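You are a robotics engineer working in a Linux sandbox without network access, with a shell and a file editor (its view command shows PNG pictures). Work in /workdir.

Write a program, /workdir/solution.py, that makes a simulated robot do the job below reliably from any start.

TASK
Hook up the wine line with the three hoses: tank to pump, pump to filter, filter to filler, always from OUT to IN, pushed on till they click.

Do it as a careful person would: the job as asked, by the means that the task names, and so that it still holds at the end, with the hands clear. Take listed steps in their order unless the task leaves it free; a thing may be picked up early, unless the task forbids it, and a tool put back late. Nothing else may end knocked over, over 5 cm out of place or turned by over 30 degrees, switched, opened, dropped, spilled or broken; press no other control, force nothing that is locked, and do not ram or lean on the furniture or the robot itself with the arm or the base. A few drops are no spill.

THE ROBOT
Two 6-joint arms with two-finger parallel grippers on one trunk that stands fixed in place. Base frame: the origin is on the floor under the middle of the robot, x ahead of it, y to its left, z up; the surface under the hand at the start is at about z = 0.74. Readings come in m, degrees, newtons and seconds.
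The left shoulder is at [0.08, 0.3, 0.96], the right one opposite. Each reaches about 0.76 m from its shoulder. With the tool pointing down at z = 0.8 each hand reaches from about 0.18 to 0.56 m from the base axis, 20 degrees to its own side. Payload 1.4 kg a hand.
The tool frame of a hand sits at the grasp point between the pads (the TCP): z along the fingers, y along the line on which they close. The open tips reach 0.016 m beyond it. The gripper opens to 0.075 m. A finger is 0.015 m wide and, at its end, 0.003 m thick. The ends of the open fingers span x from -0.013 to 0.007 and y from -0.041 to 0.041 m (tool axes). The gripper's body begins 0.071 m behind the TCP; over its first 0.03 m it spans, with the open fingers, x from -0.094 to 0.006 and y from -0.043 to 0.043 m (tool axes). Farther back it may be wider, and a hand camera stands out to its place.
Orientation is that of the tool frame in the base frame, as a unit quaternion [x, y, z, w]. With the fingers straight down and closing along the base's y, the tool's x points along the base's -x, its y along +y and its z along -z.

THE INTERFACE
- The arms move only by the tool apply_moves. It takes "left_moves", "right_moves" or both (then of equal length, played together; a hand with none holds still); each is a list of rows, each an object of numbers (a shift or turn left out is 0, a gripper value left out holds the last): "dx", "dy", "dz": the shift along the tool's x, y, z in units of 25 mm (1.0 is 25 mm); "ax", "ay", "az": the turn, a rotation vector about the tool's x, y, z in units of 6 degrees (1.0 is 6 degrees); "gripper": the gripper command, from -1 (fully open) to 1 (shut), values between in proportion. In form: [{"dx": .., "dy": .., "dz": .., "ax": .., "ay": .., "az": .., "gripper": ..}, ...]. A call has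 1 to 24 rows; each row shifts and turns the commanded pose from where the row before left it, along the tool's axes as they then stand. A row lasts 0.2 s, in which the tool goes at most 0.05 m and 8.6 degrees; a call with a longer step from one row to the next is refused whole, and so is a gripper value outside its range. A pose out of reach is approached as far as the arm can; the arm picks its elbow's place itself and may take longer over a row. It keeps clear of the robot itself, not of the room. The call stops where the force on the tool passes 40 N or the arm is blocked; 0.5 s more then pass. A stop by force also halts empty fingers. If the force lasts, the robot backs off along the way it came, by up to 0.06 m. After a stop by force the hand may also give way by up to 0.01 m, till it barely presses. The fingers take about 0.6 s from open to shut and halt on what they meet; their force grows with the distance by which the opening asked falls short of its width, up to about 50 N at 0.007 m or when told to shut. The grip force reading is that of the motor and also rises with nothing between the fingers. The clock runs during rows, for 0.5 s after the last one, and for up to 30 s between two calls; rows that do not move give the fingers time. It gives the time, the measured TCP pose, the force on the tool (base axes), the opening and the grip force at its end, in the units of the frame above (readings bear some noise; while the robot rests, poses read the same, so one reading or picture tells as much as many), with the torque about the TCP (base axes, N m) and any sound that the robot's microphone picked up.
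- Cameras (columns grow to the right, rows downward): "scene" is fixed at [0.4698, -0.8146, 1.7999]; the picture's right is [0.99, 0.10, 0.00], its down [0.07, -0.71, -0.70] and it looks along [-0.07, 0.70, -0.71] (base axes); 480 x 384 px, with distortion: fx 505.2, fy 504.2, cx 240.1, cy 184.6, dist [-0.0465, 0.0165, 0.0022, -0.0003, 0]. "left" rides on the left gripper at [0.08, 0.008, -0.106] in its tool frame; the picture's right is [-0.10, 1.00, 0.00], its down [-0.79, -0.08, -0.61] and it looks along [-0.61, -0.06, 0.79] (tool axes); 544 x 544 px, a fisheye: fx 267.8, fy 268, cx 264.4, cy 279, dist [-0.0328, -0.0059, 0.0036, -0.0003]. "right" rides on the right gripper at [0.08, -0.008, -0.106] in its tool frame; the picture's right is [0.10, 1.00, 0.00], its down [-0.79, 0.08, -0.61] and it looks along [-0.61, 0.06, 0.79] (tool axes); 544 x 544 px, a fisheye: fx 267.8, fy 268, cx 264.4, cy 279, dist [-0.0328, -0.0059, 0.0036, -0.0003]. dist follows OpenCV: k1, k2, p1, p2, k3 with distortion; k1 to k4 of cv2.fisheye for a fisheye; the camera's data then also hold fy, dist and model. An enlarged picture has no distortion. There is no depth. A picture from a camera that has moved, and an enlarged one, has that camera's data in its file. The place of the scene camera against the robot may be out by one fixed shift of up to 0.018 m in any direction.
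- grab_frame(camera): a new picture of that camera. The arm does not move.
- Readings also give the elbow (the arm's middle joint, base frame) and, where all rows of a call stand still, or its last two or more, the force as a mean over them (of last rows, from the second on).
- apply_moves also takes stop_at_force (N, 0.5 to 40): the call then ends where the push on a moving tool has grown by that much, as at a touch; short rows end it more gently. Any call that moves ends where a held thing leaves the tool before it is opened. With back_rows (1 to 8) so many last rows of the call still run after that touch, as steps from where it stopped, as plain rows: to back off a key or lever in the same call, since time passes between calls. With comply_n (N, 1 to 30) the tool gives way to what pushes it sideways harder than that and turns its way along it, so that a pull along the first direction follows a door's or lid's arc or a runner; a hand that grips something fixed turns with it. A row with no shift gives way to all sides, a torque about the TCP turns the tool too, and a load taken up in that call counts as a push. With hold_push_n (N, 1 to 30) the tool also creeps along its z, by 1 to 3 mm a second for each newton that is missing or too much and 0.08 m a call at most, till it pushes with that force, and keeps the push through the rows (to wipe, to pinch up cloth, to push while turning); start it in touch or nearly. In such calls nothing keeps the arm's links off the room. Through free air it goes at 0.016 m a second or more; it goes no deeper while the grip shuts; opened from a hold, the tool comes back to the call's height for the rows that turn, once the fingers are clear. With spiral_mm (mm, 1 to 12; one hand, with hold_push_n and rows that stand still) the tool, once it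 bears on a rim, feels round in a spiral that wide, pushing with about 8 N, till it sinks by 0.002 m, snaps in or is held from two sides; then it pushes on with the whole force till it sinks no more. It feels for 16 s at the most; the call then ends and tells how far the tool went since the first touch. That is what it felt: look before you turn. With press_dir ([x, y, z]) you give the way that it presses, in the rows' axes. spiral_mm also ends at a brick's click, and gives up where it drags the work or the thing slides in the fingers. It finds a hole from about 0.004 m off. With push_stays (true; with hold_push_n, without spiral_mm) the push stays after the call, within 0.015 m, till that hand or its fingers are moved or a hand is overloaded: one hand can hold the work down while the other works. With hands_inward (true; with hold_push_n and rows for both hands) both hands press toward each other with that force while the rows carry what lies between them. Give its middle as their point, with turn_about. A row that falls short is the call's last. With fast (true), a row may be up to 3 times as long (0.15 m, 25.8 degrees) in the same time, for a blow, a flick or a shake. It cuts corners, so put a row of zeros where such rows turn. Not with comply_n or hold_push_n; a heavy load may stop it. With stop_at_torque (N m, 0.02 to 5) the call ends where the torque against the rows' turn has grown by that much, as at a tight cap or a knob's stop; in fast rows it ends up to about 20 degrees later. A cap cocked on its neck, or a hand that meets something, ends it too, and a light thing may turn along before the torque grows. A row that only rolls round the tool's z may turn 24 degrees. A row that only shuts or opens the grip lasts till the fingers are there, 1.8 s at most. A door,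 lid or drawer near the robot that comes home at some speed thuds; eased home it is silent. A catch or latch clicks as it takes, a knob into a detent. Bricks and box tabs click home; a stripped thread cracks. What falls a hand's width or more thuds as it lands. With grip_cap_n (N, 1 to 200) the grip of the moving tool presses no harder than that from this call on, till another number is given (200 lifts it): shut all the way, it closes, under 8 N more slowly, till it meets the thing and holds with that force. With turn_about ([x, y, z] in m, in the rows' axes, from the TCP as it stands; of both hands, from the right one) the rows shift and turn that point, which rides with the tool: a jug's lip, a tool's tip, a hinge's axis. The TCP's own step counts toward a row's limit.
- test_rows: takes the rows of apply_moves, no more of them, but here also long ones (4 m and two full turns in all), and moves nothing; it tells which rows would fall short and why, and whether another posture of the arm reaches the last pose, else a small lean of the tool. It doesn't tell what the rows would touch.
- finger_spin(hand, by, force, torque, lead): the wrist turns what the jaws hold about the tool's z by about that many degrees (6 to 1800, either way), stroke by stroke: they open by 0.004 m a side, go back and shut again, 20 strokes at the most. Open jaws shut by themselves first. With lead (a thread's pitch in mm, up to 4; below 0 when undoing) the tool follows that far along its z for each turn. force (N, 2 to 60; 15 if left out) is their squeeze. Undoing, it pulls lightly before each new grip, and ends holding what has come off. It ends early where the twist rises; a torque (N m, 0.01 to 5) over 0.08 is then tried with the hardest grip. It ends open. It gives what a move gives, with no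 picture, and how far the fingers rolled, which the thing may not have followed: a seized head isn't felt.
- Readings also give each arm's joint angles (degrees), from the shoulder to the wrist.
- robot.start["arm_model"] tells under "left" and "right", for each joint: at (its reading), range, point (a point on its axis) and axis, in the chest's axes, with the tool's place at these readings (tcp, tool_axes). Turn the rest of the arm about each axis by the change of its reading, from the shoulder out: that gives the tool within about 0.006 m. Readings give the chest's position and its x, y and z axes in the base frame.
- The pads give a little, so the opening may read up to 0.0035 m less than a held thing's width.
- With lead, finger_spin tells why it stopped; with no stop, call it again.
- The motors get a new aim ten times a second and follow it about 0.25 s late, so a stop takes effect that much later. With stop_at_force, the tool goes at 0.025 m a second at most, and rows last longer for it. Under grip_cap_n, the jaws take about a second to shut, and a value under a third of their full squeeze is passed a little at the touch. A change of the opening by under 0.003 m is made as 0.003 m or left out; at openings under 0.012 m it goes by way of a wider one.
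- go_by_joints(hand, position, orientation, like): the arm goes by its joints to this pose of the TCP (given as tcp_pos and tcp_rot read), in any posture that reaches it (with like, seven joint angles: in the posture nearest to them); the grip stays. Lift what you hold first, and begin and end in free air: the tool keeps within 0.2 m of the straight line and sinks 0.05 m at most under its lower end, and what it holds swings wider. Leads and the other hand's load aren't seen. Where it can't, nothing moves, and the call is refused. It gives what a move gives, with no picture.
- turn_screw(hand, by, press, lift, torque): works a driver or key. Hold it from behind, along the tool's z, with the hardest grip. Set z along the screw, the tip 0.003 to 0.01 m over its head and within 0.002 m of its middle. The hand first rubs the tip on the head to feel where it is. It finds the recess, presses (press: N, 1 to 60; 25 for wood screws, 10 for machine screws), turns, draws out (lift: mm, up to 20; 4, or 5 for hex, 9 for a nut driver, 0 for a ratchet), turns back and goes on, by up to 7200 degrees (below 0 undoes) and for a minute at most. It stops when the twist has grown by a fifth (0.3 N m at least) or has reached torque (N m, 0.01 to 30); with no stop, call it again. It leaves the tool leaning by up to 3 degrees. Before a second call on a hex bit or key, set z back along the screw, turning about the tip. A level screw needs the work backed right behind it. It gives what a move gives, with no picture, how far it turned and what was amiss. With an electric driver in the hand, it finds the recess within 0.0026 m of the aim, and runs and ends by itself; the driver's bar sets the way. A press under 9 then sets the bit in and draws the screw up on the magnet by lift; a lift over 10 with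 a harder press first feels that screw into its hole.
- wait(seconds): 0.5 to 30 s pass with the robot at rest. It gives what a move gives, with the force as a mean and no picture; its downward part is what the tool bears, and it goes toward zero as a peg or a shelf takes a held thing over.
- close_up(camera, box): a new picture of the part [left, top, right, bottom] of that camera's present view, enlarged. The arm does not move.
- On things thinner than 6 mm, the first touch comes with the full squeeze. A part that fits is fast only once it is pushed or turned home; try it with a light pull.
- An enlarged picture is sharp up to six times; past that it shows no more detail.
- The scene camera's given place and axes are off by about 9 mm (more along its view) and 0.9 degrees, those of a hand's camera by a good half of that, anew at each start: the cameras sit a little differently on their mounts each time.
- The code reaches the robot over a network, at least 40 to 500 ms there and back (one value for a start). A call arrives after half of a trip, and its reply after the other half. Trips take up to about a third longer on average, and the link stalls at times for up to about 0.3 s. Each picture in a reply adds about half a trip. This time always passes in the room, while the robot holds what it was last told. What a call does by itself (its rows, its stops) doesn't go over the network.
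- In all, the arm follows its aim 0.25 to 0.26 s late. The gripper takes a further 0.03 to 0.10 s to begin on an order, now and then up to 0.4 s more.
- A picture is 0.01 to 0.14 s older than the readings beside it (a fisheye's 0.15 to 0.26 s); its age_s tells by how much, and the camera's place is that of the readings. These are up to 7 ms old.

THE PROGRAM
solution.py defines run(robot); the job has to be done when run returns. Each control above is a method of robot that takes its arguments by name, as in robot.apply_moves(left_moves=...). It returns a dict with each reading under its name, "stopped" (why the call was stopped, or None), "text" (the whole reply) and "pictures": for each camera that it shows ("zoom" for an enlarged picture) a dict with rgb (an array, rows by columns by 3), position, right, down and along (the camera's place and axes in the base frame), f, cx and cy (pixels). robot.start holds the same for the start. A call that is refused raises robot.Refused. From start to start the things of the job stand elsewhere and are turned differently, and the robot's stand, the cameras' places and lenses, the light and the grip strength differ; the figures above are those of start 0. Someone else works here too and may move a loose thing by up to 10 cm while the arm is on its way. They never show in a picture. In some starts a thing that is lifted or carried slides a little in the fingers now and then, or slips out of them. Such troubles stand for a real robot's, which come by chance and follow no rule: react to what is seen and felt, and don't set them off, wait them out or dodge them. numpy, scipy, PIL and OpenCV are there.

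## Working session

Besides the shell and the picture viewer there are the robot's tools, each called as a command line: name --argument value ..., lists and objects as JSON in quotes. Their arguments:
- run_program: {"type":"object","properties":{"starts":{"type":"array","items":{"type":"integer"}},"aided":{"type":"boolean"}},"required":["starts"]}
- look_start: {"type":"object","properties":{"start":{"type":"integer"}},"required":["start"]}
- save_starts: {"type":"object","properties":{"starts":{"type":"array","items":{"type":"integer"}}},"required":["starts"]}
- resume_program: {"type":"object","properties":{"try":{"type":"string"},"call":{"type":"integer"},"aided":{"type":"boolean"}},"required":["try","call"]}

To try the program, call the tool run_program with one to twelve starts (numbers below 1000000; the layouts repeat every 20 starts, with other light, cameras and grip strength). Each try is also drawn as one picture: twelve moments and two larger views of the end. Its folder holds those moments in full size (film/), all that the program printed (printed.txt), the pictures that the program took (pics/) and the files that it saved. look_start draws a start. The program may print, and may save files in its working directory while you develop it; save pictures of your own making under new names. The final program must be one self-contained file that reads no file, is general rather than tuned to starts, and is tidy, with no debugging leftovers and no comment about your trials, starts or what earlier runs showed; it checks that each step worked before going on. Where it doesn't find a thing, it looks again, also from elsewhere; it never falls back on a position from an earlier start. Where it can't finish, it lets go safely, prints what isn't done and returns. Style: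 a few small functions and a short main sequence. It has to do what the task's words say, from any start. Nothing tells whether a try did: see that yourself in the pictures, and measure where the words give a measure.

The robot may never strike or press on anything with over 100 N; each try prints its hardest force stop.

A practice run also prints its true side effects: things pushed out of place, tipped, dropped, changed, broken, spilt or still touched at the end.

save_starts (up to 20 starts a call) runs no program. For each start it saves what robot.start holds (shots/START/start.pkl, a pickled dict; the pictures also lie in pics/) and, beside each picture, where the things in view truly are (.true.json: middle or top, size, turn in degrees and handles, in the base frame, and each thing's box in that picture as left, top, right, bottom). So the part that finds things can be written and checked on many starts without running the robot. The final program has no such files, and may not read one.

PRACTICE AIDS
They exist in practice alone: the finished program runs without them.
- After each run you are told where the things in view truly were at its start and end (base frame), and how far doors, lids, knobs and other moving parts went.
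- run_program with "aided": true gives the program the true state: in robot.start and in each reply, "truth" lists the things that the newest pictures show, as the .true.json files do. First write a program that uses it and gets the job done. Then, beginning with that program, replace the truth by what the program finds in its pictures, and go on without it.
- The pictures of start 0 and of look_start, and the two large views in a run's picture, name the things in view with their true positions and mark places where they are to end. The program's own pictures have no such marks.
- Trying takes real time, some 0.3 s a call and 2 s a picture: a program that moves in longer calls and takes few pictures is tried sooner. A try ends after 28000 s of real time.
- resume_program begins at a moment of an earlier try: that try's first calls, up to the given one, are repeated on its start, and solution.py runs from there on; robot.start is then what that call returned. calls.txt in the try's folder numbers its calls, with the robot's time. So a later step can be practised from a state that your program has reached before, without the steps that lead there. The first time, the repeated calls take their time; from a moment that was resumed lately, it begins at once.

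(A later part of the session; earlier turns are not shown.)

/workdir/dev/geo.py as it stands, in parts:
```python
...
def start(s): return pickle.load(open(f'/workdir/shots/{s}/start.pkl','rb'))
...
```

View /workdir/view/s.png

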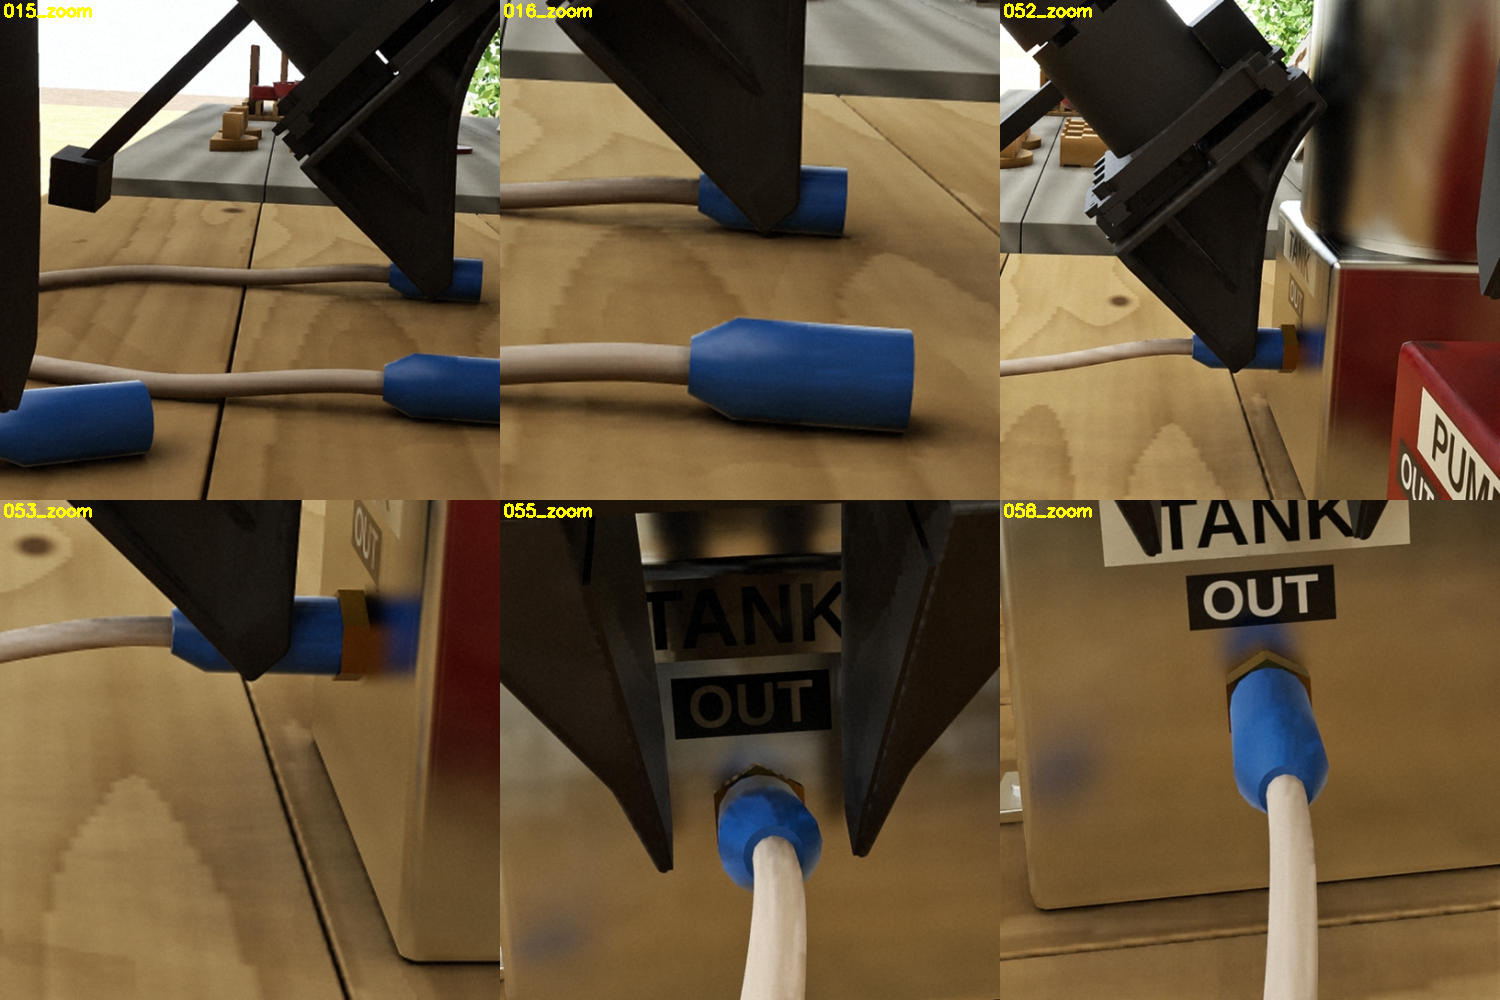

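```bash
cd /workdir/dev && cat p1_head.py
```

```text
"""Hook up the wine line: tank to pump, pump to filter, filter to filler, from OUT to IN.

The wrists truly stand some degrees off their readings, so every fine move is steered by what the
hand's own camera sees: its fingertips, the coupling, and the lettering on the machine.
A pose is a pair (origin, rotation matrix) in the base frame; x of a port or a coupling is the way
in which the coupling is pushed on.
"""
from functools import lru_cache
from itertools import permutations, product

import cv2
import numpy as np
from scipy import ndimage
from scipy.optimize import least_squares
from scipy.spatial.transform import Rotation

MM = 0.001
TABLE = 0.74
X, Y, Z = np.eye(3)
LINE = [("TANK", "PUMP"), ("PUMP", "FILTER"), ("FILTER", "FILLER")]

# The machines' fronts, in mm: origin on the face at the ports' height, y to the left, z up.
PORT_WORDS = {"TANK": ("OUT",), "PUMP": ("IN", "OUT"), "FILTER": ("IN", "OUT"), "FILLER": ("IN",)}
PORT_PITCH, PORT_HEIGHT, NUT_RADIUS, NUT_DEPTH, NIPPLE_DEPTH = 66, 46, 11, 5.5, 20
WORDS = {  # base line, letter height, where each letter begins
    "TANK": (36.5, 12.0, (-23.5, -13.95, -0.7, 11.8)),
    "PUMP": (36.5, 11.85, (-23.75, -12.55, -0.1, 14.1)),
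    "FILTER": (36.45, 11.95, (-28.55, -18.05, -13.2, -5.0, 6.45, 17.8)),
    "FILLER": (36.6, 11.6, (-28.55, -18.2, -13.55, -3.4, 6.95, 18.15)),
    "OUT": (19.4, 8.95, (-13.4, -3.1, 5.6)),
    "IN": (19.45, 8.85, (-5.9, -2.2)),
}
LETTERS = {  # outline|hole, in hundredths of the letter height
    "A": "77,0 68,26 30,26 21,0 0,0 36,100 61,100 98,0|49,84 34,41 63,41",
    "E": "0,0 0,100 79,100 79,84 21,84 21,59 74,59 74,43 21,43 21,16 82,16 82,0",
    "F": "21,84 21,53 72,53 72,37 21,37 21,0 0,0 0,100 74,100 74,84",
    "I": "0,0 0,100 21,100 21,0",
    "K": "69,0 33,46 21,36 21,0 0,0 0,100 21,100 21,55 66,100 90,100 48,58 94,0",
    "L": "0,0 0,100 21,100 21,16 75,16 75,0",
    "M": "83,0 83,79 58,0 43,0 18,79 19,0 0,0 0,100 28,100 51,27 74,100 102,100 102,0",
    "N": "61,0 18,75 19,0 0,0 0,100 24,100 67,24 67,100 85,100 85,0",
    "O": "102,50 96,23 78,4 51,-2 24,4 6,23 0,50 6,78 24,96 51,102 78,96 96,78"
         "|81,50 73,76 51,86 29,76 21,50 29,24 51,15 73,24",
    "P": "83,68 78,51 65,39 46,35 21,35 21,0 0,0 0,100 47,100 67,96 79,84"
         "|61,68 58,79 45,84 21,84 21,51 45,51 57,56",
    "R": "69,0 45,38 21,38 21,0 0,0 0,100 52,100 73,96 85,84 88,70 82,52 65,42 92,0"
         "|66,69 63,79 50,84 21,84 21,54 50,54 63,59",
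    "T": "53,84 53,0 32,0 32,84 0,84 0,100 86,100 86,84",
    "U": "43,-2 20,2 5,16 0,37 0,100 21,100 21,38 27,21 43,15 60,21 66,38 66,100 87,100 87,38 82,16 66,2",
}

# A coupling: (distance behind its mouth, radius) of the rim, the shoulder and the rear face.
PROFILE = np.array([(0, 8.9), (30, 8.9), (38, 4.9)]) * MM
LENGTH, HOSE_RADIUS = 38 * MM, 3.5 * MM


class Trouble(Exception):
    """A step did not work out."""


# ---------------------------------------------------------------- geometry

def unit(v):
    return v / (np.linalg.norm(v, axis=-1, keepdims=True) + 1e-12)


def spaced(limit, step):
    """Values a step apart, round zero, that reach about to the limit on both sides."""
    count = round(limit / step)
    return np.arange(-count, count + 1) * step


def turn(degrees):
    return Rotation.from_rotvec(degrees, degrees=True).as_matrix()


def degrees_of(rot):
    return Rotation.from_matrix(rot).as_rotvec(degrees=True)


def heading(v):
    return np.degrees(np.arctan2(v[1], v[0]))


def tool_rot(tilt, yaw=0.0):
    """Fingers down, tilted forward and then turned about the vertical."""
    return turn(yaw * Z) @ turn((180 - tilt) * Y)


def place(pose, points):
    return pose[0] + points @ pose[1].T


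def within(pose, points):
    return (points - pose[0]) @ pose[1]


def camera_pose(pic):
    return np.asarray(pic["position"]), np.array([pic["right"], pic["down"], pic["along"]]).T


def project(pic, points):
    c = within(camera_pose(pic), points)
    if pic.get("model") == "fisheye":
        angle = np.arctan2(np.hypot(c[..., 0], c[..., 1]), c[..., 2])[..., None]
        flat = unit(c[..., :2]) * angle * np.polyval([*pic["dist"][::-1], 1], angle ** 2)
    else:
        flat = c[..., :2] / np.maximum(c[..., 2:], 1e-3)
    return flat * [pic["f"], pic.get("fy", pic["f"])] + [pic["cx"], pic["cy"]]


def ray(pic, pixel):
    """The direction in which a pixel of an enlarged picture looks."""
    return unit(camera_pose(pic)[1] @ [pixel[0] - pic["cx"], pixel[1] - pic["cy"], pic["f"]])


def sample(image, pixels):
    pixels = pixels.astype(np.float32)
    return cv2.remap(image, pixels[..., 0], pixels[..., 1], cv2.INTER_LINEAR, borderMode=cv2.BORDER_REPLICATE)


def smooth(image, sigma):
    return cv2.GaussianBlur(image.astype(np.float32), (0, 0), sigma)


# ---------------------------------------------------------------- fitting edges

def nearest_edges(pic, image, points, across, sign, reach):
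    """For each model point: the strongest edge across it, that direction, and the edge's strength.

    sign is 1 where the picture must get brighter across the edge, -1 darker, 0 for any change of colour.
    """
    at = project(pic, points)
    normal = unit(project(pic, points + across * 1e-4) - at)
    steps = np.arange(-reach - 1, reach + 1.01, 0.25)
    line = at[:, None] + normal[:, None] * steps[:, None]
    sideways = (normal[:, ::-1] * [1, -1])[:, None]
    colours = sum(sample(image, line + k * sideways) for k in (-1.5, 0, 1.5)) / 3
    slope = ndimage.gaussian_filter1d(colours, 2, axis=1, order=1) * 4
    answer = np.where(sign[:, None] == 0, np.linalg.norm(slope, axis=2) / 1.7, sign[:, None] * slope.mean(2))
    best = (answer * np.exp(-0.25 * (steps / reach) ** 2)).argmax(1)
    strength = answer[np.arange(len(at)), best] * (np.abs(steps[best]) < reach + 0.6)
    strength *= ((at > 3) & (at < np.array(image.shape[1::-1]) - 4)).all(1)
    return at + normal * steps[best, None], normal, strength


def fit_edges(pic, model, pose, spread, reaches, faint):
    """Move a pose till the model's edges lie on the picture's; also tell which of its points do.

    spread: how far the pose may be off, in mm and degrees along its own axes. reaches: in mm.
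    """
    image = smooth(pic["rgb"], 0.8)
    scale = pic["f"] * MM / np.linalg.norm(pose[0] - pic["position"])
    shift = np.zeros(6)

    def moved(v):
        return place(pose, v[:3] * MM), pose[1] @ turn(v[3:])

    for reach in reaches:
        now = moved(shift)
        points, across, sign = model(now)
        edge, normal, strength = nearest_edges(pic, image, place(now, points), across @ now[1].T, sign,
                                               max(reach * scale, 1.5))
        trust = np.clip(strength / faint - 0.5, 0, 1)
        slack = max(reach * scale / 4, 0.4)

        def gaps(v):
            return ((project(pic, place(moved(v), points)) - edge) * normal).sum(1) / slack

        for _ in range(5):
            gap = gaps(shift)
            slopes = np.array([gaps(shift + d) - gap for d in np.eye(6) * 0.01]).T / 0.01
            weighted = slopes.T * trust / (1 + gap ** 2) ** 1.5 / 4
            stiff = 1 / np.square(spread)
            shift = shift - np.linalg.solve(weighted @ slopes + np.diag(stiff), weighted @ gap + stiff * shift)
    return moved(shift), (np.abs(gaps(shift)) < 2) & (trust > 0.3)


# ---------------------------------------------------------------- the machines' fronts

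def polygon_edges(corners, sign, depth=0.0):
    """Points along a polygon of (y, z) in mm, the outward direction at each, and their sign."""
    outward = np.sign(cv2.contourArea(corners.astype(np.float32), True))
    rows = []
    for a, b in zip(corners, np.roll(corners, -1, 0)):
        count = int(np.linalg.norm(b - a) / 1.0)
        dy, dz = unit(b - a) * outward
        rows += [[-depth, *(a + (b - a) * (i + 1) / (count + 1)), 0, dz, -dy, sign] for i in range(count)]
    return rows


def word_edges(word, middle, sign):
    base, height, begins = WORDS[word]
    rows = []
    for letter, begin in zip(word, begins):
        for i, text in enumerate(LETTERS[letter].split("|")):
            corners = np.array([c.split(",") for c in text.split()], float) * height / 100
            rows += polygon_edges(corners * [-1, 1] + [middle - begin, base], -sign if i else sign)
    return rows


def port_offsets(words):
    return dict(zip(words, (len(words) / 2 - 0.5 - np.arange(len(words))) * PORT_PITCH))


@lru_cache(None)
def front_edges(name, words):
    """The edges of a machine's lettering, labels and nuts; words are its ports from left to right."""
    box = np.array([(-1, -1), (1, -1), (1, 1), (-1, 1)])
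    angles = np.radians(np.arange(0, 360, 60))
    rows = word_edges(name, 0, 1) + polygon_edges(box * [35, 8.5] + [0, 42.35], -1)
    for word, y in port_offsets(words).items():
        rows += word_edges(word, y, -1) + polygon_edges(box * [17, 6.5] + [y, 23.85], 1)
        rows += polygon_edges(np.c_[np.sin(angles), np.cos(angles)] * NUT_RADIUS + [y, 0], 0, NUT_DEPTH)
    rows = np.array(rows)
    return rows[:, :3] * MM, rows[:, 3:6], rows[:, 6]


@lru_cache(None)
def front_stencil(name, words, grain):
    """The directions of a front's flat edges as a picture whose first pixel lies at y = 52, z = 52 mm."""
    points, across, sign = front_edges(name, words)
    flat = sign != 0
    cells = np.round((52 * MM - points[flat, 1:]) / grain).astype(int)
    stencil = np.zeros((int(37 * MM / grain), int(105 * MM / grain), 2), np.float32)
    np.add.at(stencil, (cells[:, 1], cells[:, 0]), -across[flat, 1:] * sign[flat, None] / flat.sum())
    return stencil


def match_fronts(pic, fronts, pose, depths, rolls, half_width, half_height, grain):
    """Slide the fronts over the picture, round a guessed pose; give each one's best score and pose."""
    eye = np.asarray(pic["position"])
    grey = smooth(pic["rgb"], 0.7).mean(2)
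    ys = np.arange(half_width + 53 * MM, -half_width - 54 * MM, -grain)
    zs = np.arange(half_height + 53 * MM, -half_height + 14 * MM, -grain)
    grid = np.stack([np.zeros((len(zs), len(ys))), *np.meshgrid(ys, zs)], -1)
    best = {front: (-1, None) for front in fronts}
    for roll in rolls:
        rot = pose[1] @ turn(roll * X)
        for depth in depths:
            plane = pose[0] + (pose[0] - eye) * depth / within((eye, rot), pose[0])[0], rot
            flat = np.log(smooth(sample(grey, project(pic, place(plane, grid))), 0.7) + 15)
            slope = np.stack(np.gradient(flat)[::-1], -1)
            slope /= np.sqrt((slope ** 2).sum(2, keepdims=True) + 0.06 ** 2)
            for front in fronts:
                _, score, _, (i, j) = cv2.minMaxLoc(cv2.matchTemplate(slope, front_stencil(*front, grain), cv2.TM_CCORR))
                if score > best[front][0]:
                    best[front] = score, (place(plane, grid[j, i] - [0, 52 * MM, 52 * MM]), rot)
    return best


def fit_front(pic, front, pose, off, off_degrees):
    """The exact pose of a front that lies within `off` of a guess, and how many of its edge points show."""
    _, pose = match_fronts(pic, [front], pose, spaced(off, 4 * MM), spaced(off_degrees, 1.5), off, off, 0.6 * MM)[front]
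    pose, seen = fit_edges(pic, lambda _: front_edges(*front), pose, [5, 5, 5, 3, off_degrees, off_degrees],
                           (1.6, 1.2, 0.8, 0.5, 0.4), 3)
    return pose, seen.sum()


# ---------------------------------------------------------------- couplings

def blueness(rgb):
    red, _, blue = smooth(rgb, 1.0).transpose(2, 0, 1)
    return (blue - red) / (blue + red + 25)


def ring(behind, radius, count=48):
    angles = np.linspace(0, 2 * np.pi, count, endpoint=False)
    return np.c_[np.full(count, -behind), radius * np.sin(angles), radius * np.cos(angles)]


SHELL = np.concatenate([ring(*r) for r in PROFILE])


def coupling_edges(pic, pose):
    """A coupling's outline as the camera sees it from behind, with the rings where the hose enters.

    Across each edge points away from the blue.
    """
    eye = within(pose, np.asarray(pic["position"]))
    hull = SHELL[cv2.convexHull(project(pic, place(pose, SHELL)).astype(np.float32), returnPoints=False)[:, 0]]
    hull = np.vstack([hull, hull[:1]])
    way = np.r_[0, np.cumsum(np.linalg.norm(np.diff(project(pic, place(pose, hull)), axis=0), axis=1))]
    outline = np.array([np.interp(np.linspace(0, way[-1], 140, endpoint=False), way, c) for c in hull.T]).T
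    points, along = [outline], [np.roll(outline, -1, 0) - np.roll(outline, 1, 0)]
    for radius in (PROFILE[2, 1], HOSE_RADIUS):
        circle = ring(LENGTH, radius)
        circle = circle[circle[:, 1:] @ unit(eye[1:]) > -0.1 * radius]
        points.append(circle)
        along.append(np.cross(circle, X))
    points, along = np.vstack(points), np.vstack(along)
    return points, unit(np.cross(along, points - eye)), np.zeros(len(points))


def edge_features(rgb):
    """Per pixel: the direction of any edge, as a doubled angle, and the direction in which blue ends."""
    down, right = np.gradient(np.sqrt(smooth(rgb, 0.8) + 10), axis=(0, 1))
    doubled = np.stack([(right ** 2 - down ** 2).sum(2), 2 * (right * down).sum(2)], -1)
    doubled /= (right ** 2 + down ** 2).sum(2, keepdims=True) + 0.15 ** 2
    fading = -np.stack(np.gradient(blueness(rgb))[::-1], -1)
    return np.dstack([doubled, fading / np.sqrt((fading ** 2).sum(2, keepdims=True) + 0.03 ** 2)]).astype(np.float32)


def match_coupling(pic, pose, off, off_yaw, off_pitch):
    """Slide a coupling's outline over the picture, at several distances and turns round a guess."""
    eye, middle = np.asarray(pic["position"]), place(pose, -0.03 * X)
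    shrink = min(1, 20 * np.linalg.norm(middle - eye) / (pic["f"] * PROFILE[0, 1]))
    room = int(20 * off / PROFILE[0, 1])
    features = edge_features(cv2.resize(pic["rgb"], None, fx=shrink, fy=shrink, interpolation=cv2.INTER_AREA))
    features = np.pad(features, ((200, 200), (200, 200), (0, 0)))
    best = -np.inf, pose
    for scale, pitch, yaw in product(spaced(off / np.linalg.norm(middle - eye), 0.06), spaced(off_pitch, 2),
                                     spaced(off_yaw, 2.5)):
        rot = pose[1] @ turn(yaw * Z) @ turn(pitch * Y)
        trial = eye + (middle - eye) * (1 + scale) + rot @ (0.03 * X), rot
        points, across, _ = coupling_edges(pic, trial)
        at = project(pic, place(trial, points))
        u, v = unit(project(pic, place(trial, points + across * 1e-4)) - at).T
        cells = np.round((at + 0.5) * shrink + 199.5).astype(int)
        low, high = cells.min(0), cells.max(0) + 1
        if (low < room).any() or (high + room > features.shape[1::-1]).any():
            continue
        stencil = np.zeros((*(high - low)[::-1], 4), np.float32)
        np.add.at(stencil, tuple((cells - low).T[::-1]), np.c_[u * u - v * v, 2 * u * v, u / 2, v / 2])
        window = features[low[1] - room:high[1] + room, low[0] - room:high[0] + room]
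        _, score, _, found = cv2.minMaxLoc(cv2.matchTemplate(window, stencil, cv2.TM_CCORR))
        if score > best[0]:
            pixel = project(pic, middle) + (np.array(found) - room) / shrink
            best = score, (eye + ray(pic, pixel) * np.linalg.norm(middle - eye) * (1 + scale) + rot @ (0.03 * X), rot)
    return best[1]


def fit_coupling(pic, pose, off, off_yaw, off_pitch):
    """The exact pose of a coupling that lies within `off` of a guess, and the share of its edges that show."""
    pose = match_coupling(pic, pose, off, off_yaw, off_pitch)
    pose, seen = fit_edges(pic, lambda p: coupling_edges(pic, p), pose, [5, 5, 5, 0.01, 2, min(off_yaw, 2)],
                           (0.9, 0.7, 0.5, 0.5), 2)
    blue = sample(blueness(pic["rgb"]), project(pic, place(pose, ring(0.033, 0.006)))[None]) > 0.15
    return pose, seen.mean() * (blue.mean() > 0.4)
```

```bash
cd /workdir/dev && cat p2_hand.py && cat exp2.py && cat viz.py && cat exp1.py | head -120 && cat sheet.py && cat geo.py && cat kin.py
```

```text
# ---------------------------------------------------------------- the hands

class Hand:
    def __init__(self, robot, side):
        self.robot, self.side = robot, side
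        self.note(robot.start)
        self.lens = robot.start["pictures"][side]
        eye, axes = camera_pose(self.lens)
        self.mount = within(self.pose, eye), self.pose[1].T @ axes
        self.tip = None

    def note(self, reply):
        self.reply = reply
        self.pose = np.array(reply[self.side + "_tcp_pos"]), Rotation.from_quat(reply[self.side + "_tcp_rot"]).as_matrix()
        self.width = reply[self.side + "_grip_width"]

    def play(self, rows, **options):
        self.note(self.robot.apply_moves(**{self.side + "_moves": rows}, **options))
        return self.reply

    def rows_to(self, pose, step):
        shift, spin = pose[0] - self.pose[0], degrees_of(self.pose[1].T @ pose[1])
        count = int(max(np.linalg.norm(shift) / step, np.linalg.norm(spin) / 7)) + 1
        return [dict(zip(("dx", "dy", "dz", "ax", "ay", "az"),
                         [*(shift @ self.pose[1] @ turn(spin * i / count) / count / 0.025).tolist(),
                          *(spin / count / 6).tolist()])) for i in range(count)]

    def move(self, pose, step=0.035, **options):
        return self.play(self.rows_to(pose, step) + [{"dx": 0.0}] * 2, **options)

    def shift(self, by, step=0.02, **options):
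        return self.move((self.pose[0] + by, self.pose[1]), step, **options)

    def open(self, width):
        self.play([{"gripper": 1 - 2 * width / 0.075}, {"dx": 0.0}])

    def look(self, point, radius):
        """An enlarged picture of what lies within a radius of a point."""
        eye, axes = place(self.pose, self.mount[0]), self.pose[1] @ self.mount[1]
        lens = dict(self.lens, position=eye, right=axes[:, 0], down=axes[:, 1], along=axes[:, 2])
        half = np.clip(lens["f"] * np.arctan2(radius, np.linalg.norm(point - eye)), 30, 250)
        middle = np.clip(project(lens, point), half, len(lens["rgb"]) - half)
        box = [int(v) for v in (*(middle - half), *(middle + half))]
        return self.robot.close_up(camera=self.side, box=box)["pictures"]["zoom"]

import pickle,time
np.set_printoptions(suppress=True,precision=1,linewidth=200)
IMS=[]
def run(robot):
    try: main(robot)
    finally:
        if IMS: save_sheet(IMS,'sheet.png',6)
def main(robot):
    h=Hand(robot,'left'); tip=np.array([0.0021,0.001,0.0204])
    c=np.array([0.452,0.326,0.749]),turn(-5*Z)
    h.open(0.036)
    for up,off,oy in ((0.06,0,0),(0.035,0.015,8),(0.018,0.008,3),(-0.0075,0.005,2)):
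        if off: 
            pic=h.look(place(c,-0.02*X),0.03); c,s=fit_coupling(pic,c,off,oy,4); print('coupling',c[0]*1000,degrees_of(c[1]),s)
        R=c[1]@tool_rot(45); h.move((place(c,np.array([-0.0225,0,up]))-R@tip,R),0.03 if up>0.02 else 0.01)
    h.open(0); print(h.width)
    g=Hand(robot,'right'); g.move((np.array([0.38,-0.12,0.90]),tool_rot(30,85))); g.move((np.array([0.37,-0.02,0.81]),tool_rot(42,85)))
    g.look(np.array([0.36,0.326,0.78]),0.10); g.look(np.array([0.43,0.326,0.76]),0.03);  g.move((np.array([0.44,0.0,0.92]),tool_rot(45,80)))
    held=within(h.pose,c[0]),h.pose[1].T@c[1]
    h.shift(np.array([-0.02,0,0.05]))
    front=('TANK',('OUT',)); port=np.array([0.518,0.275,0.8]),turn([0,0,0])
    def measure(off,deg):
        nonlocal held,port
        c=place(h.pose,held[0]),h.pose[1]@held[1]
        pic=h.look(port[0]+0.012*Z,0.056)
        port,n=fit_front(pic,front,port,off,deg)
        c,s=fit_coupling(pic,c,0.005,1,6); held=within(h.pose,c[0]),h.pose[1].T@c[1]
        print('t',h.reply['clock'],'tcp',h.pose[0]*1000,'port',port[0]*1000,degrees_of(port[1]),n,'| mouth in port',within(port,c[0])*1000,degrees_of(port[1].T@c[1]),'held',held[0]*1000,degrees_of(tool_rot(45)@held[1]),round(s,2),'F',h.reply.get('left_mean force'),h.reply['stopped'],[k for k in h.reply if 'left' not in k and 'right' not in k and 'chest' not in k and k not in('text','clock','stopped','pictures','truth')])
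        IMS.append(overlay(pic,np.vstack([place(c,coupling_edges(pic,c)[0]),place(port,front_edges(*front)[0])])[::3],size=330,text=str(h.reply['clock'])))
        return c
    def goto(c,want):
        Q=port[1]@c[1].T
        h.move((c[0]+(want-within(port,c[0]))-Q@(c[0]-h.pose[0]),Q@h.pose[1]),0.015)
    c=place(h.pose,held[0]),h.pose[1]@held[1]
    goto(c,np.array([-0.07,0,0.0]))
    c=measure(0.02,6)
    for d in (0.05,0.032,0.024):
        goto(c,np.array([-d,0,0])); c=measure(0.008,1.5)
    for i in range(10):
        e=within(port,c[0]); d=np.array([0.003,0,0])
        if i==0: d-=e*[0,1,1]
        r=h.shift(d,0.0015); c=measure(0.008,1.5)
        if 'click' in r['text'] or r['stopped']: print(r['text']); break
    g.look(np.array([0.49,0.27,0.86]),0.10); g.look(np.array([0.49,0.27,0.79]),0.04)
    h.open(0.036); 
    pic=h.look(port[0]+0.015*Z,0.052)
    h.shift(np.array([-0.02,0,0.05]))
    pic=h.look(port[0],0.052)
def overlay(pic,pts,seen=None,crop=True,size=480,text=''):
    k=3; im=cv2.resize(pic['rgb'],None,fx=k,fy=k,interpolation=cv2.INTER_CUBIC); q=project(pic,pts)*k+1
    lo,hi=q.min(0),q.max(0); c=(lo+hi)/2; h=max(hi-lo)*0.62 if crop else 272*k
    if not crop: c=np.array([272.*k]*2)
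    M=np.array([[-size/2/h,0,size/2+c[0]*size/2/h],[0,-size/2/h,size/2+c[1]*size/2/h]])
    im=cv2.warpAffine(cv2.GaussianBlur(im,(0,0),max(h/size,.3)),M,(size,size)); q=q@M[:,:2].T+M[:,2]
    for i,a in enumerate(q):
        cv2.circle(im,tuple((a*16).astype(int)),12,(0,255,0) if seen is None or seen[i] else (255,0,255),-1,cv2.LINE_AA,4)
    cv2.putText(im,text,(3,16),0,0.5,(255,255,0),1,cv2.LINE_AA)
    return im
def save_sheet(ims,path,cols=4):
    ims=list(ims)
    while len(ims)%cols: ims.append(ims[0]*0)
    cv2.imwrite(path,np.vstack([np.hstack(ims[i:i+cols]) for i in range(0,len(ims),cols)])[:,:,::-1])
from scipy.optimize import least_squares
from scipy import ndimage as ndi
def ray(p,q):
    r=axes(p)@np.r_[(np.asarray(q)-[p['cx'],p['cy']])/p['f'],1]; return r/np.linalg.norm(r)
def fingertips(A,p):
    w=A.last[A.side+'_grip_width']+0.003
    f=cv2.GaussianBlur(p['rgb'].astype(np.float32),(0,0),1.0)
    rs=[]
    for sg in (-1,1):
        q=project(p,A.p+A.R@[0.006,sg*w/2,0.014])[0]
        up=project(p,A.p+A.R@[0.006+0.001,sg*w/2,0.014+0.001])[0]-q; up/=np.linalg.norm(up)
        Y,X=np.mgrid[:544,:544]; win=np.hypot(X-q[0],Y-q[1])<0.1*p['f']
        lum=f[...,0]; t=cv2.threshold(lum[win].astype(np.uint8),0,255,cv2.THRESH_OTSU)[0]
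        m=cv2.morphologyEx(((lum<t)&win).astype(np.uint8),cv2.MORPH_OPEN,np.ones((5,5)))
        lab,n=ndi.label(m); k=np.argmax(np.bincount(lab.ravel())[1:])+1
        P=np.c_[X[lab==k],Y[lab==k]]; h=P@up; band=P[h>h.max()-0.006*p['f']]
        c=band.mean(0); c=c+up*(h.max()-c@up); rs.append(ray(p,c)); print('tip',q,c,t)
    r=np.array(rs)@A.R; cam=A.R.T@(p['position']-A.p)
    s=np.linalg.lstsq(np.c_[-r[0],r[1]],[0,w,0],rcond=None)[0]
    return cam+(s[0]*r[0]+s[1]*r[1])/2
def frame(ax,tilt):
    yaw=np.degrees(np.arctan2(ax[1],ax[0])); pitch=np.degrees(np.arcsin(ax[2]))
    return tool_rot(tilt+pitch,yaw)
def run(robot):
    L=Arm(robot,'left'); Rr=Arm(robot,'right')
    mid=np.array([0.433,0.326,0.749]); yaw=-5
    L.go(mid+[-0.02,0,0.10],tool_rot(42,yaw),grip=0.)
    L.go(mid+[-0.005,0,0.045],tool_rot(42,yaw),still=1)
    p=grab(robot,'left')
    z=zoom(robot,'left',L.p+L.R@[0,0,0.014],70,p)['pictures']['zoom']
    tip=fingertips(L,z); print('tip',tip)
    for h in (0.02,-0.0075):
        p=grab(robot,'left')
        z=zoom(robot,'left',mid,50,p)['pictures']['zoom']
        m,ax,pts,e=fit_coupling(z,mid,yaw); mid=m-0.019*ax; print('fit',mid,ax,e)
        R=frame(ax,42)
        L.go(m-0.021*ax+[0,0,h]-R@tip+(L.cp-L.p)*0,R,step=0.01,still=1)
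    zoom(robot,'left',mid,50,grab(robot,'left'))
    r=L.go(L.cp,L.cR,grip=1.,still=4); print(r['text'])
    zoom(robot,'left',mid,50,grab(robot,'left'))
    r=L.go(L.cp+[-0.02,0,0.045],L.cR,still=1)
    p=grab(robot,'left'); mid=L.p+L.R@tip+[0,0,0.007]
    z=zoom(robot,'left',mid,50,p)['pictures']['zoom']
    m,ax,pts,e=fit_coupling(z,mid,yaw); print('in hand',L.R.T@(m-L.p),L.R.T@ax,e,L.last['left_grip_width'])
    Rr.go([0.42,-0.10,0.90],tool_rot(30,85))
    Rr.go([0.40,0.02,0.86],tool_rot(30,80))
    for pos in ([0.43,0.283,0.80],[0.45,0.283,0.79],[0.45,0.283,0.775],[0.45,0.283,0.805]):
        L.go(pos,tool_rot(42,0),still=1)
        p=grab(robot,'left'); zoom(robot,'left',[0.51,0.283,0.79],100,p)
    p=grab(robot,'right'); zoom(robot,'right',[0.42,0.283,0.83],110,p)
    robot.close_up(camera='scene',box=[280,120,480,340])
    pickle.dump(LOG,open('log.pkl','wb'))
import sys,cv2,numpy as np,glob,os
def sheet(files,out,cols=3,size=544,flip=True):
    ims=[]
    for f in files:
        im=cv2.imread(f)
        if flip and 'scene' not in f and 'film' not in f: im=im[::-1,::-1]
        s=size/max(im.shape[:2]); im=cv2.resize(im,None,fx=s,fy=s,interpolation=cv2.INTER_AREA)
        c=np.zeros((size,size,3),np.uint8); c[:im.shape[0],:im.shape[1]]=im
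        cv2.putText(c,os.path.basename(f)[:-4],(3,16),0,0.55,(0,255,255),2); ims.append(c)
    while len(ims)%cols: ims.append(ims[0]*0)
    cv2.imwrite(out,np.vstack([np.hstack(ims[i:i+cols]) for i in range(0,len(ims),cols)]))
if __name__=='__main__':
    sheet(sys.argv[4:],'/workdir/view/s.png',int(sys.argv[1]),int(sys.argv[2]),bool(int(sys.argv[3])))
import numpy as np, cv2, pickle, json
from scipy.spatial.transform import Rotation as Rot
def axes(p): return np.array([p['right'],p['down'],p['along']],float).T
def rays(p,px):
    px=np.asarray(px,float).reshape(-1,1,2)
    K=np.array([[p['f'],0,p['cx']],[0,p.get('fy',p['f']),p['cy']],[0,0,1.]])
    m=p.get('model')
    if m=='fisheye':
        xy=(px[:,0]-[p['cx'],p['cy']])/[p['f'],p.get('fy',p['f'])]
        rd=np.linalg.norm(xy,axis=1)+1e-12; th=rd.copy(); k=p['dist']
        for _ in range(10): th=rd/(1+k[0]*th**2+k[1]*th**4+k[2]*th**6+k[3]*th**8)
        d=np.c_[xy/rd[:,None]*np.sin(th)[:,None],np.cos(th)]
    else:
        xy=cv2.undistortPoints(px,K,np.asarray(p.get('dist',np.zeros(5)),float))[:,0]
        d=np.c_[xy,np.ones(len(xy))]; d/=np.linalg.norm(d,axis=1)[:,None]
    return d@axes(p).T
def project(p,X):
    c=(np.asarray(X,float).reshape(-1,3)-p['position'])@axes(p)
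    if p.get('model')=='fisheye':
        r=np.hypot(c[:,0],c[:,1])+1e-12; th=np.arctan2(r,c[:,2]); k=p['dist']
        rd=th*(1+k[0]*th**2+k[1]*th**4+k[2]*th**6+k[3]*th**8)
        xy=c[:,:2]/r[:,None]*rd[:,None]
    else:
        xy=c[:,:2]/c[:,2:]
        if 'dist' in p and len(p['dist'])==5:
            k1,k2,p1,p2,k3=p['dist']; r2=(xy**2).sum(1); x,y=xy.T; s=1+k1*r2+k2*r2**2+k3*r2**3
            xy=np.c_[x*s+2*p1*x*y+p2*(r2+2*x*x), y*s+p1*(r2+2*y*y)+2*p2*x*y]
    return xy*[p['f'],p.get('fy',p['f'])]+[p['cx'],p['cy']]
def onz(p,px,z):
    d=rays(p,px); return p['position']+d*((z-p['position'][2])/d[:,2])[:,None]
def start(s): return pickle.load(open(f'/workdir/shots/{s}/start.pkl','rb'))
def truth(s):
    th={}
    for c in ['scene','left','right']:
        for t in json.load(open(f'/workdir/shots/{s}/pics/000_{c}.true.json'))['things']:
            th[(t['name'],tuple(t['centre']))]=t
    return list(th.values())
def topview(p,z=0.745,res=0.001,x=(0.15,0.75),y=(-0.55,0.55)):
    X,Y=np.meshgrid(np.arange(x[1],x[0],-res),np.arange(y[1],y[0],-res),indexing='ij')
    uv=project(p,np.c_[X.ravel(),Y.ravel(),np.full(X.size,z)]).astype(np.float32).reshape(*X.shape,2)
    return cv2.remap(p['rgb'],uv[...,0],uv[...,1],cv2.INTER_LINEAR)
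from geo import *
from scipy.optimize import least_squares
def tool_rot(tilt, yaw=0.0):
    return (Rot.from_euler('z', yaw, degrees=True) * Rot.from_euler('y', 180 - tilt, degrees=True)).as_matrix()
S=start(0)
def fk(side,q,full=False):
    m=S['arm_model'][side]; R=np.eye(3); t=np.zeros(3); pts=[]
    for i in range(7):
        a=np.array(m['axis'][i]); p=np.array(m['point'][i])
        pts.append(R@p+t+[0,0,.96])
        Ri=Rot.from_rotvec(a*np.radians(q[i]-m['at'][i])).as_matrix()
        t=R@(p-Ri@p)+t; R=R@Ri
    P=R@m['tcp']+t+[0,0,.96]; A=R@np.array(m['tool_axes']).T
    return (P,A,pts) if full else (P,A)
def ik(side,p,R):
    m=S['arm_model'][side]; idx=[0,1,3,4,5,6]; rg=np.array(m['range'])[idx]
    def f(x):
        q=np.zeros(7); q[idx]=x; P,A=fk(side,q)
        return np.r_[(P-p)*1000,np.degrees(Rot.from_matrix(A@R.T).as_rotvec())]
    r=least_squares(f,np.array(m['at'])[idx],bounds=(rg[:,0],rg[:,1]))
    return r.x,np.linalg.norm(r.fun)
if __name__=='__main__':
    np.set_printoptions(suppress=True,precision=0,linewidth=200)
    for tilt in (30,40,45):
        print('tilt',tilt)
        for s in range(20):
            for t in truth(s):
                if t['name']!='hose coupling': continue
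                p=np.array(t['centre'])+[0,0,.008]; side='left' if p[1]>0 else 'right'
                q,e=ik(side,p,tool_rot(tilt,t['yaw']+90))
                if e>0.5 or (p[0]<0.345 and tilt==40): print(s,side,p*1000,t['yaw']+90,q,round(e,1))
    for y in (0.45,0.3,0.1,0,-0.1):
        for x in (0.48,0.6):
            print(x,y,*ik('left',np.array([x,y,0.8]),tool_rot(42,0)))
```

```bash
cd /workdir && cat runs/008_start1/printed.txt | tail -30 | cut -c1-420; cat runs/008_start1/calls.txt | tail -30 | cut -c1-300; ls runs; python3 - <<'E'
import sys; sys.path.insert(0,'dev')
from geo import *
s=start(0)
print(s.keys()); print(s['text'][:3000])
print(json.dumps(s['arm_model']['left']))
E
```

```text
coupling [460.5 328.4 756.7] [-0.  -1.8 -0.5] 0.8802083333333334
coupling [460.6 326.1 757.3] [-0.  -2.8 -0.7] 0.8578947368421053
coupling [459.6 326.5 757.2] [-0.  -2.4 -0.8] 0.8421052631578947
0.0172
t 23.6 tcp [413.2 273.6 809. ] port [518.  276.7 801.5] [-1.6 -2.5  4.7] 376 | mouth in port [-69.9   3.3   2.7] [ 2.   1.7 -5. ] held [-18.9   0.7  30.4] [ 0.3 -0.4 -0.2] 0.79 F [-2.94, 0.31, 0.97] None []
t 26.2 tcp [429.9 266.8 803.7] port [517.  274.1 801.4] [-1.7 -2.4  4.3] 377 | mouth in port [-52.4   0.6  -2.9] [0.2 0.6 0.3] held [-18.9   1.1  30.6] [ 0.3 -0.4 -0.2] 0.75 F [-2.79, 1.42, 1.89] None []
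t 28.2 tcp [451.5 266.6 807.3] port [517.7 274.2 800.5] [-1.7 -3.3  4.8] 321 | mouth in port [-31.9  -1.3   1.6] [-0.2  0.8 -0.1] held [-18.4   1.1  30.2] [ 0.3 -0.  -0.2] 0.84 F [-4.11, -0.07, 1.9] None []
t 30.1 tcp [458.9 267.2 805.1] port [518.1 274.1 800.1] [-1.8 -3.6  5.1] 323 | mouth in port [-24.4  -0.7  -0.3] [-0.2  0.4 -0.3] held [-18.6   1.2  30.6] [ 0.3 -0.2 -0.2] 0.83 F [-3.94, 0.01, 2.11] None []
t 32.4 tcp [463.1 267.8 806.8] port [518.  273.8 800.3] [-1.7 -4.   4.8] 316 | mouth in port [-20.9  -0.5   1.7] [-0.2  0.7  0.1] held [-18.1   1.   29.7] [ 0.3  0.1 -0.2] 0.79 F [-3.49, -0.27, 1.43] None []
t 34.7 tcp [465.9 268.2 806.1] port [518.4 273.4 800.1] [-1.8 -3.8  5. ] 313 | mouth in port [-17.8   0.2   0.6] [-0.2  0.3 -0.1] held [-18.5   1.   30.3] [ 0.3 -0.3 -0.3] 0.81 F [-4.96, 0.37, 1.85] None []
t 36.9 tcp [467.6 267.9 805.5] port [518.3 273.  799.4] [-1.8 -3.6  5. ] 313 | mouth in port [-16.    0.2   0.5] [-0.2  0.3 -0.2] held [-18.5   1.1  30.4] [ 0.3 -0.2 -0.2] 0.81 F [-9.01, 0.6, 6.39] None []
t 39.2 tcp [469.9 268.2 805.6] port [518.5 273.2 799.1] [-1.7 -3.8  5.1] 312 | mouth in port [-13.8   0.2   0.5] [-0.1  0.8 -0.3] held [-18.5   1.2  30.5] [ 0.3 -0.3 -0.2] 0.8 F [-9.01, 0.5, 6.88] None []
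t 41.4 tcp [471.4 268.5 805.3] port [518.7 273.2 799.1] [-1.8 -3.9  5.4] 310 | mouth in port [-12.8   0.2   0.5] [ 0.   1.1 -0.6] held [-18.7   0.9  30.1] [ 0.3 -0.3 -0.3] 0.8 F [-12.64, 0.37, 10.03] None []
t 43.7 tcp [472.4 268.3 805.2] port [518.8 273.  798.4] [-1.7 -3.6  5.4] 317 | mouth in port [-12.1   0.2   0.5] [-0.   1.5 -0.6] held [-18.3   1.1  30. ] [ 0.3 -0.  -0.2] 0.79 F [-16.27, 0.9, 13.58] None []
t 45.9 tcp [473.9 268.5 804.8] port [518.6 273.  797.9] [-1.7 -3.5  5.8] 315 | mouth in port [-10.4   0.3   0.4] [ 0.1  1.3 -1. ] held [-18.6   1.   30. ] [ 0.3 -0.5 -0.2] 0.85 F [-19.68, 0.19, 18.05] None []
t 48.1 tcp [477.2 268.5 804.7] port [518.9 272.8 797.4] [-1.7 -3.3  6.4] 293 | mouth in port [-7.3  0.3  0.2] [ 0.2  1.4 -1.6] held [-18.5   1.   30.2] [ 0.3 -0.6 -0.3] 0.78 F [-18.58, 0.49, 18.24] None ['heard']
t 50.4 tcp [478.2 268.4 804.5] port [518.8 272.9 797.2] [-1.7 -3.2  7.4] 294 | mouth in port [-6.1  0.4  0.2] [ 0.2  1.1 -2.6] held [-18.7   1.3  30.2] [ 0.3 -1.1 -0.3] 0.79 F [-22.03, 0.71, 19.76] None []
t 52.6 tcp [478.5 268.5 803.8] port [518.8 272.9 796.6] [-1.6 -2.9  7.8] 288 | mouth in port [-5.8  0.4  0.1] [ 0.3  0.5 -2.9] held [-19.2   1.2  29.9] [ 0.3 -2.  -0.2] 0.8 F [-26.54, 0.49, 25.57] None []
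20 28.2 s apply_moves
21 28.4 s close_up
22 30.1 s apply_moves
23 30.3 s close_up
24 32.4 s apply_moves
25 32.6 s close_up
26 34.7 s apply_moves
27 34.9 s close_up
28 36.9 s apply_moves
29 37.1 s close_up
30 39.2 s apply_moves
31 39.4 s close_up
32 41.4 s apply_moves
33 41.6 s close_up
34 43.7 s apply_moves
35 43.9 s close_up
36 45.9 s apply_moves
37 46.1 s close_up
38 48.1 s apply_moves
39 48.3 s close_up
40 50.4 s apply_moves
41 50.6 s close_up
42 52.6 s apply_moves
43 52.8 s close_up
44 53.4 s close_up
45 53.8 s close_up
46 55.2 s apply_moves
47 55.4 s close_up
48 57.2 s apply_moves
49 57.4 s close_up
002_start1
003_start1
004_start1
005_start1
006_start1
007_start1
008_start1
dict_keys(['stopped', 'text', 'clock', 'left_tcp_pos', 'left_tcp_rot', 'left_ft_force', 'left_moment', 'left_grip_width', 'left_finger_force', 'left_joint angles', 'left_elbow', 'right_tcp_pos', 'right_tcp_rot', 'right_ft_force', 'right_moment', 'right_grip_width', 'right_finger_force', 'right_joint angles', 'right_elbow', 'chest position', 'chest axes', 'pictures', 'arm_model'])
clock: 0.0
left_tcp_pos: [0.3967, 0.2992, 0.8884]
left_tcp_rot: [0.002, 1.0, -0.003, -0.004]
left_ft_force: [-1.3, 0.3, 0.0]
left_moment: [0.01, -0.02, 0.0]
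left_grip_width: 0.0749
left_finger_force: 0.1
left_joint angles: [0.0, 26.9, 0.0, 92.4, 61.2, 89.6, -0.3]
left_elbow: [0.1989, 0.3002, 1.196]
right_tcp_pos: [0.3992, -0.3017, 0.8845]
right_tcp_rot: [-0.002, 1.0, -0.003, 0.002]
right_ft_force: [0.1, 0.0, -0.7]
right_moment: [-0.02, -0.01, 0.01]
right_grip_width: 0.0749
right_finger_force: 0.2
right_joint angles: [-0.1, 27.0, 0.0, 92.9, 59.8, 90.3, -0.3]
right_elbow: [0.2, -0.3, 1.195]
chest position: [-0.0001, 0.0001, 0.9598]
chest axes: [[1.0, 0.0, 0.0], [0.0, 1.0, 0.0], [0.0, 0.0, 1.0]]
{"at": [-0.04, 26.87, 0.0, 92.35, 61.15, 89.59, -0.28], "range": [[-148.0, 173.0], [-88.0, 118.0], [0.0, 0.0], [2.0, 175.0], [-88.0, 88.0], [2.0, 178.0], [-118.0, 118.0]], "point": [[0.06, 0.3, -0.0409], [0.08, 0.3, 0.0], [0.08, 0.3, 0.0], [0.1993, 0.3001, 0.2355], [0.4424, 0.3003, 0.1683], [0.4814, 0.3003, 0.094], [0.4417, 0.3, 0.059]], "axis": [[0.0, 0.0, -1.0], [-0.0007, 1.0, 0.0], [0.0, 0.0, 0.0], [-0.0007, 1.0, 0.0], [-0.0007, 1.0, 0.0], [1.0, 0.0007, -0.0065], [0.0065, 0.0071, 1.0]], "slides": [false, false, false, false, false, false, false], "tcp": [0.3969, 0.2993, -0.0717], "tool_axes": [[-1.0, 0.0041, 0.0064], [0.0041, 1.0, -0.0072], [-0.0065, -0.0071, -1.0]]}
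```

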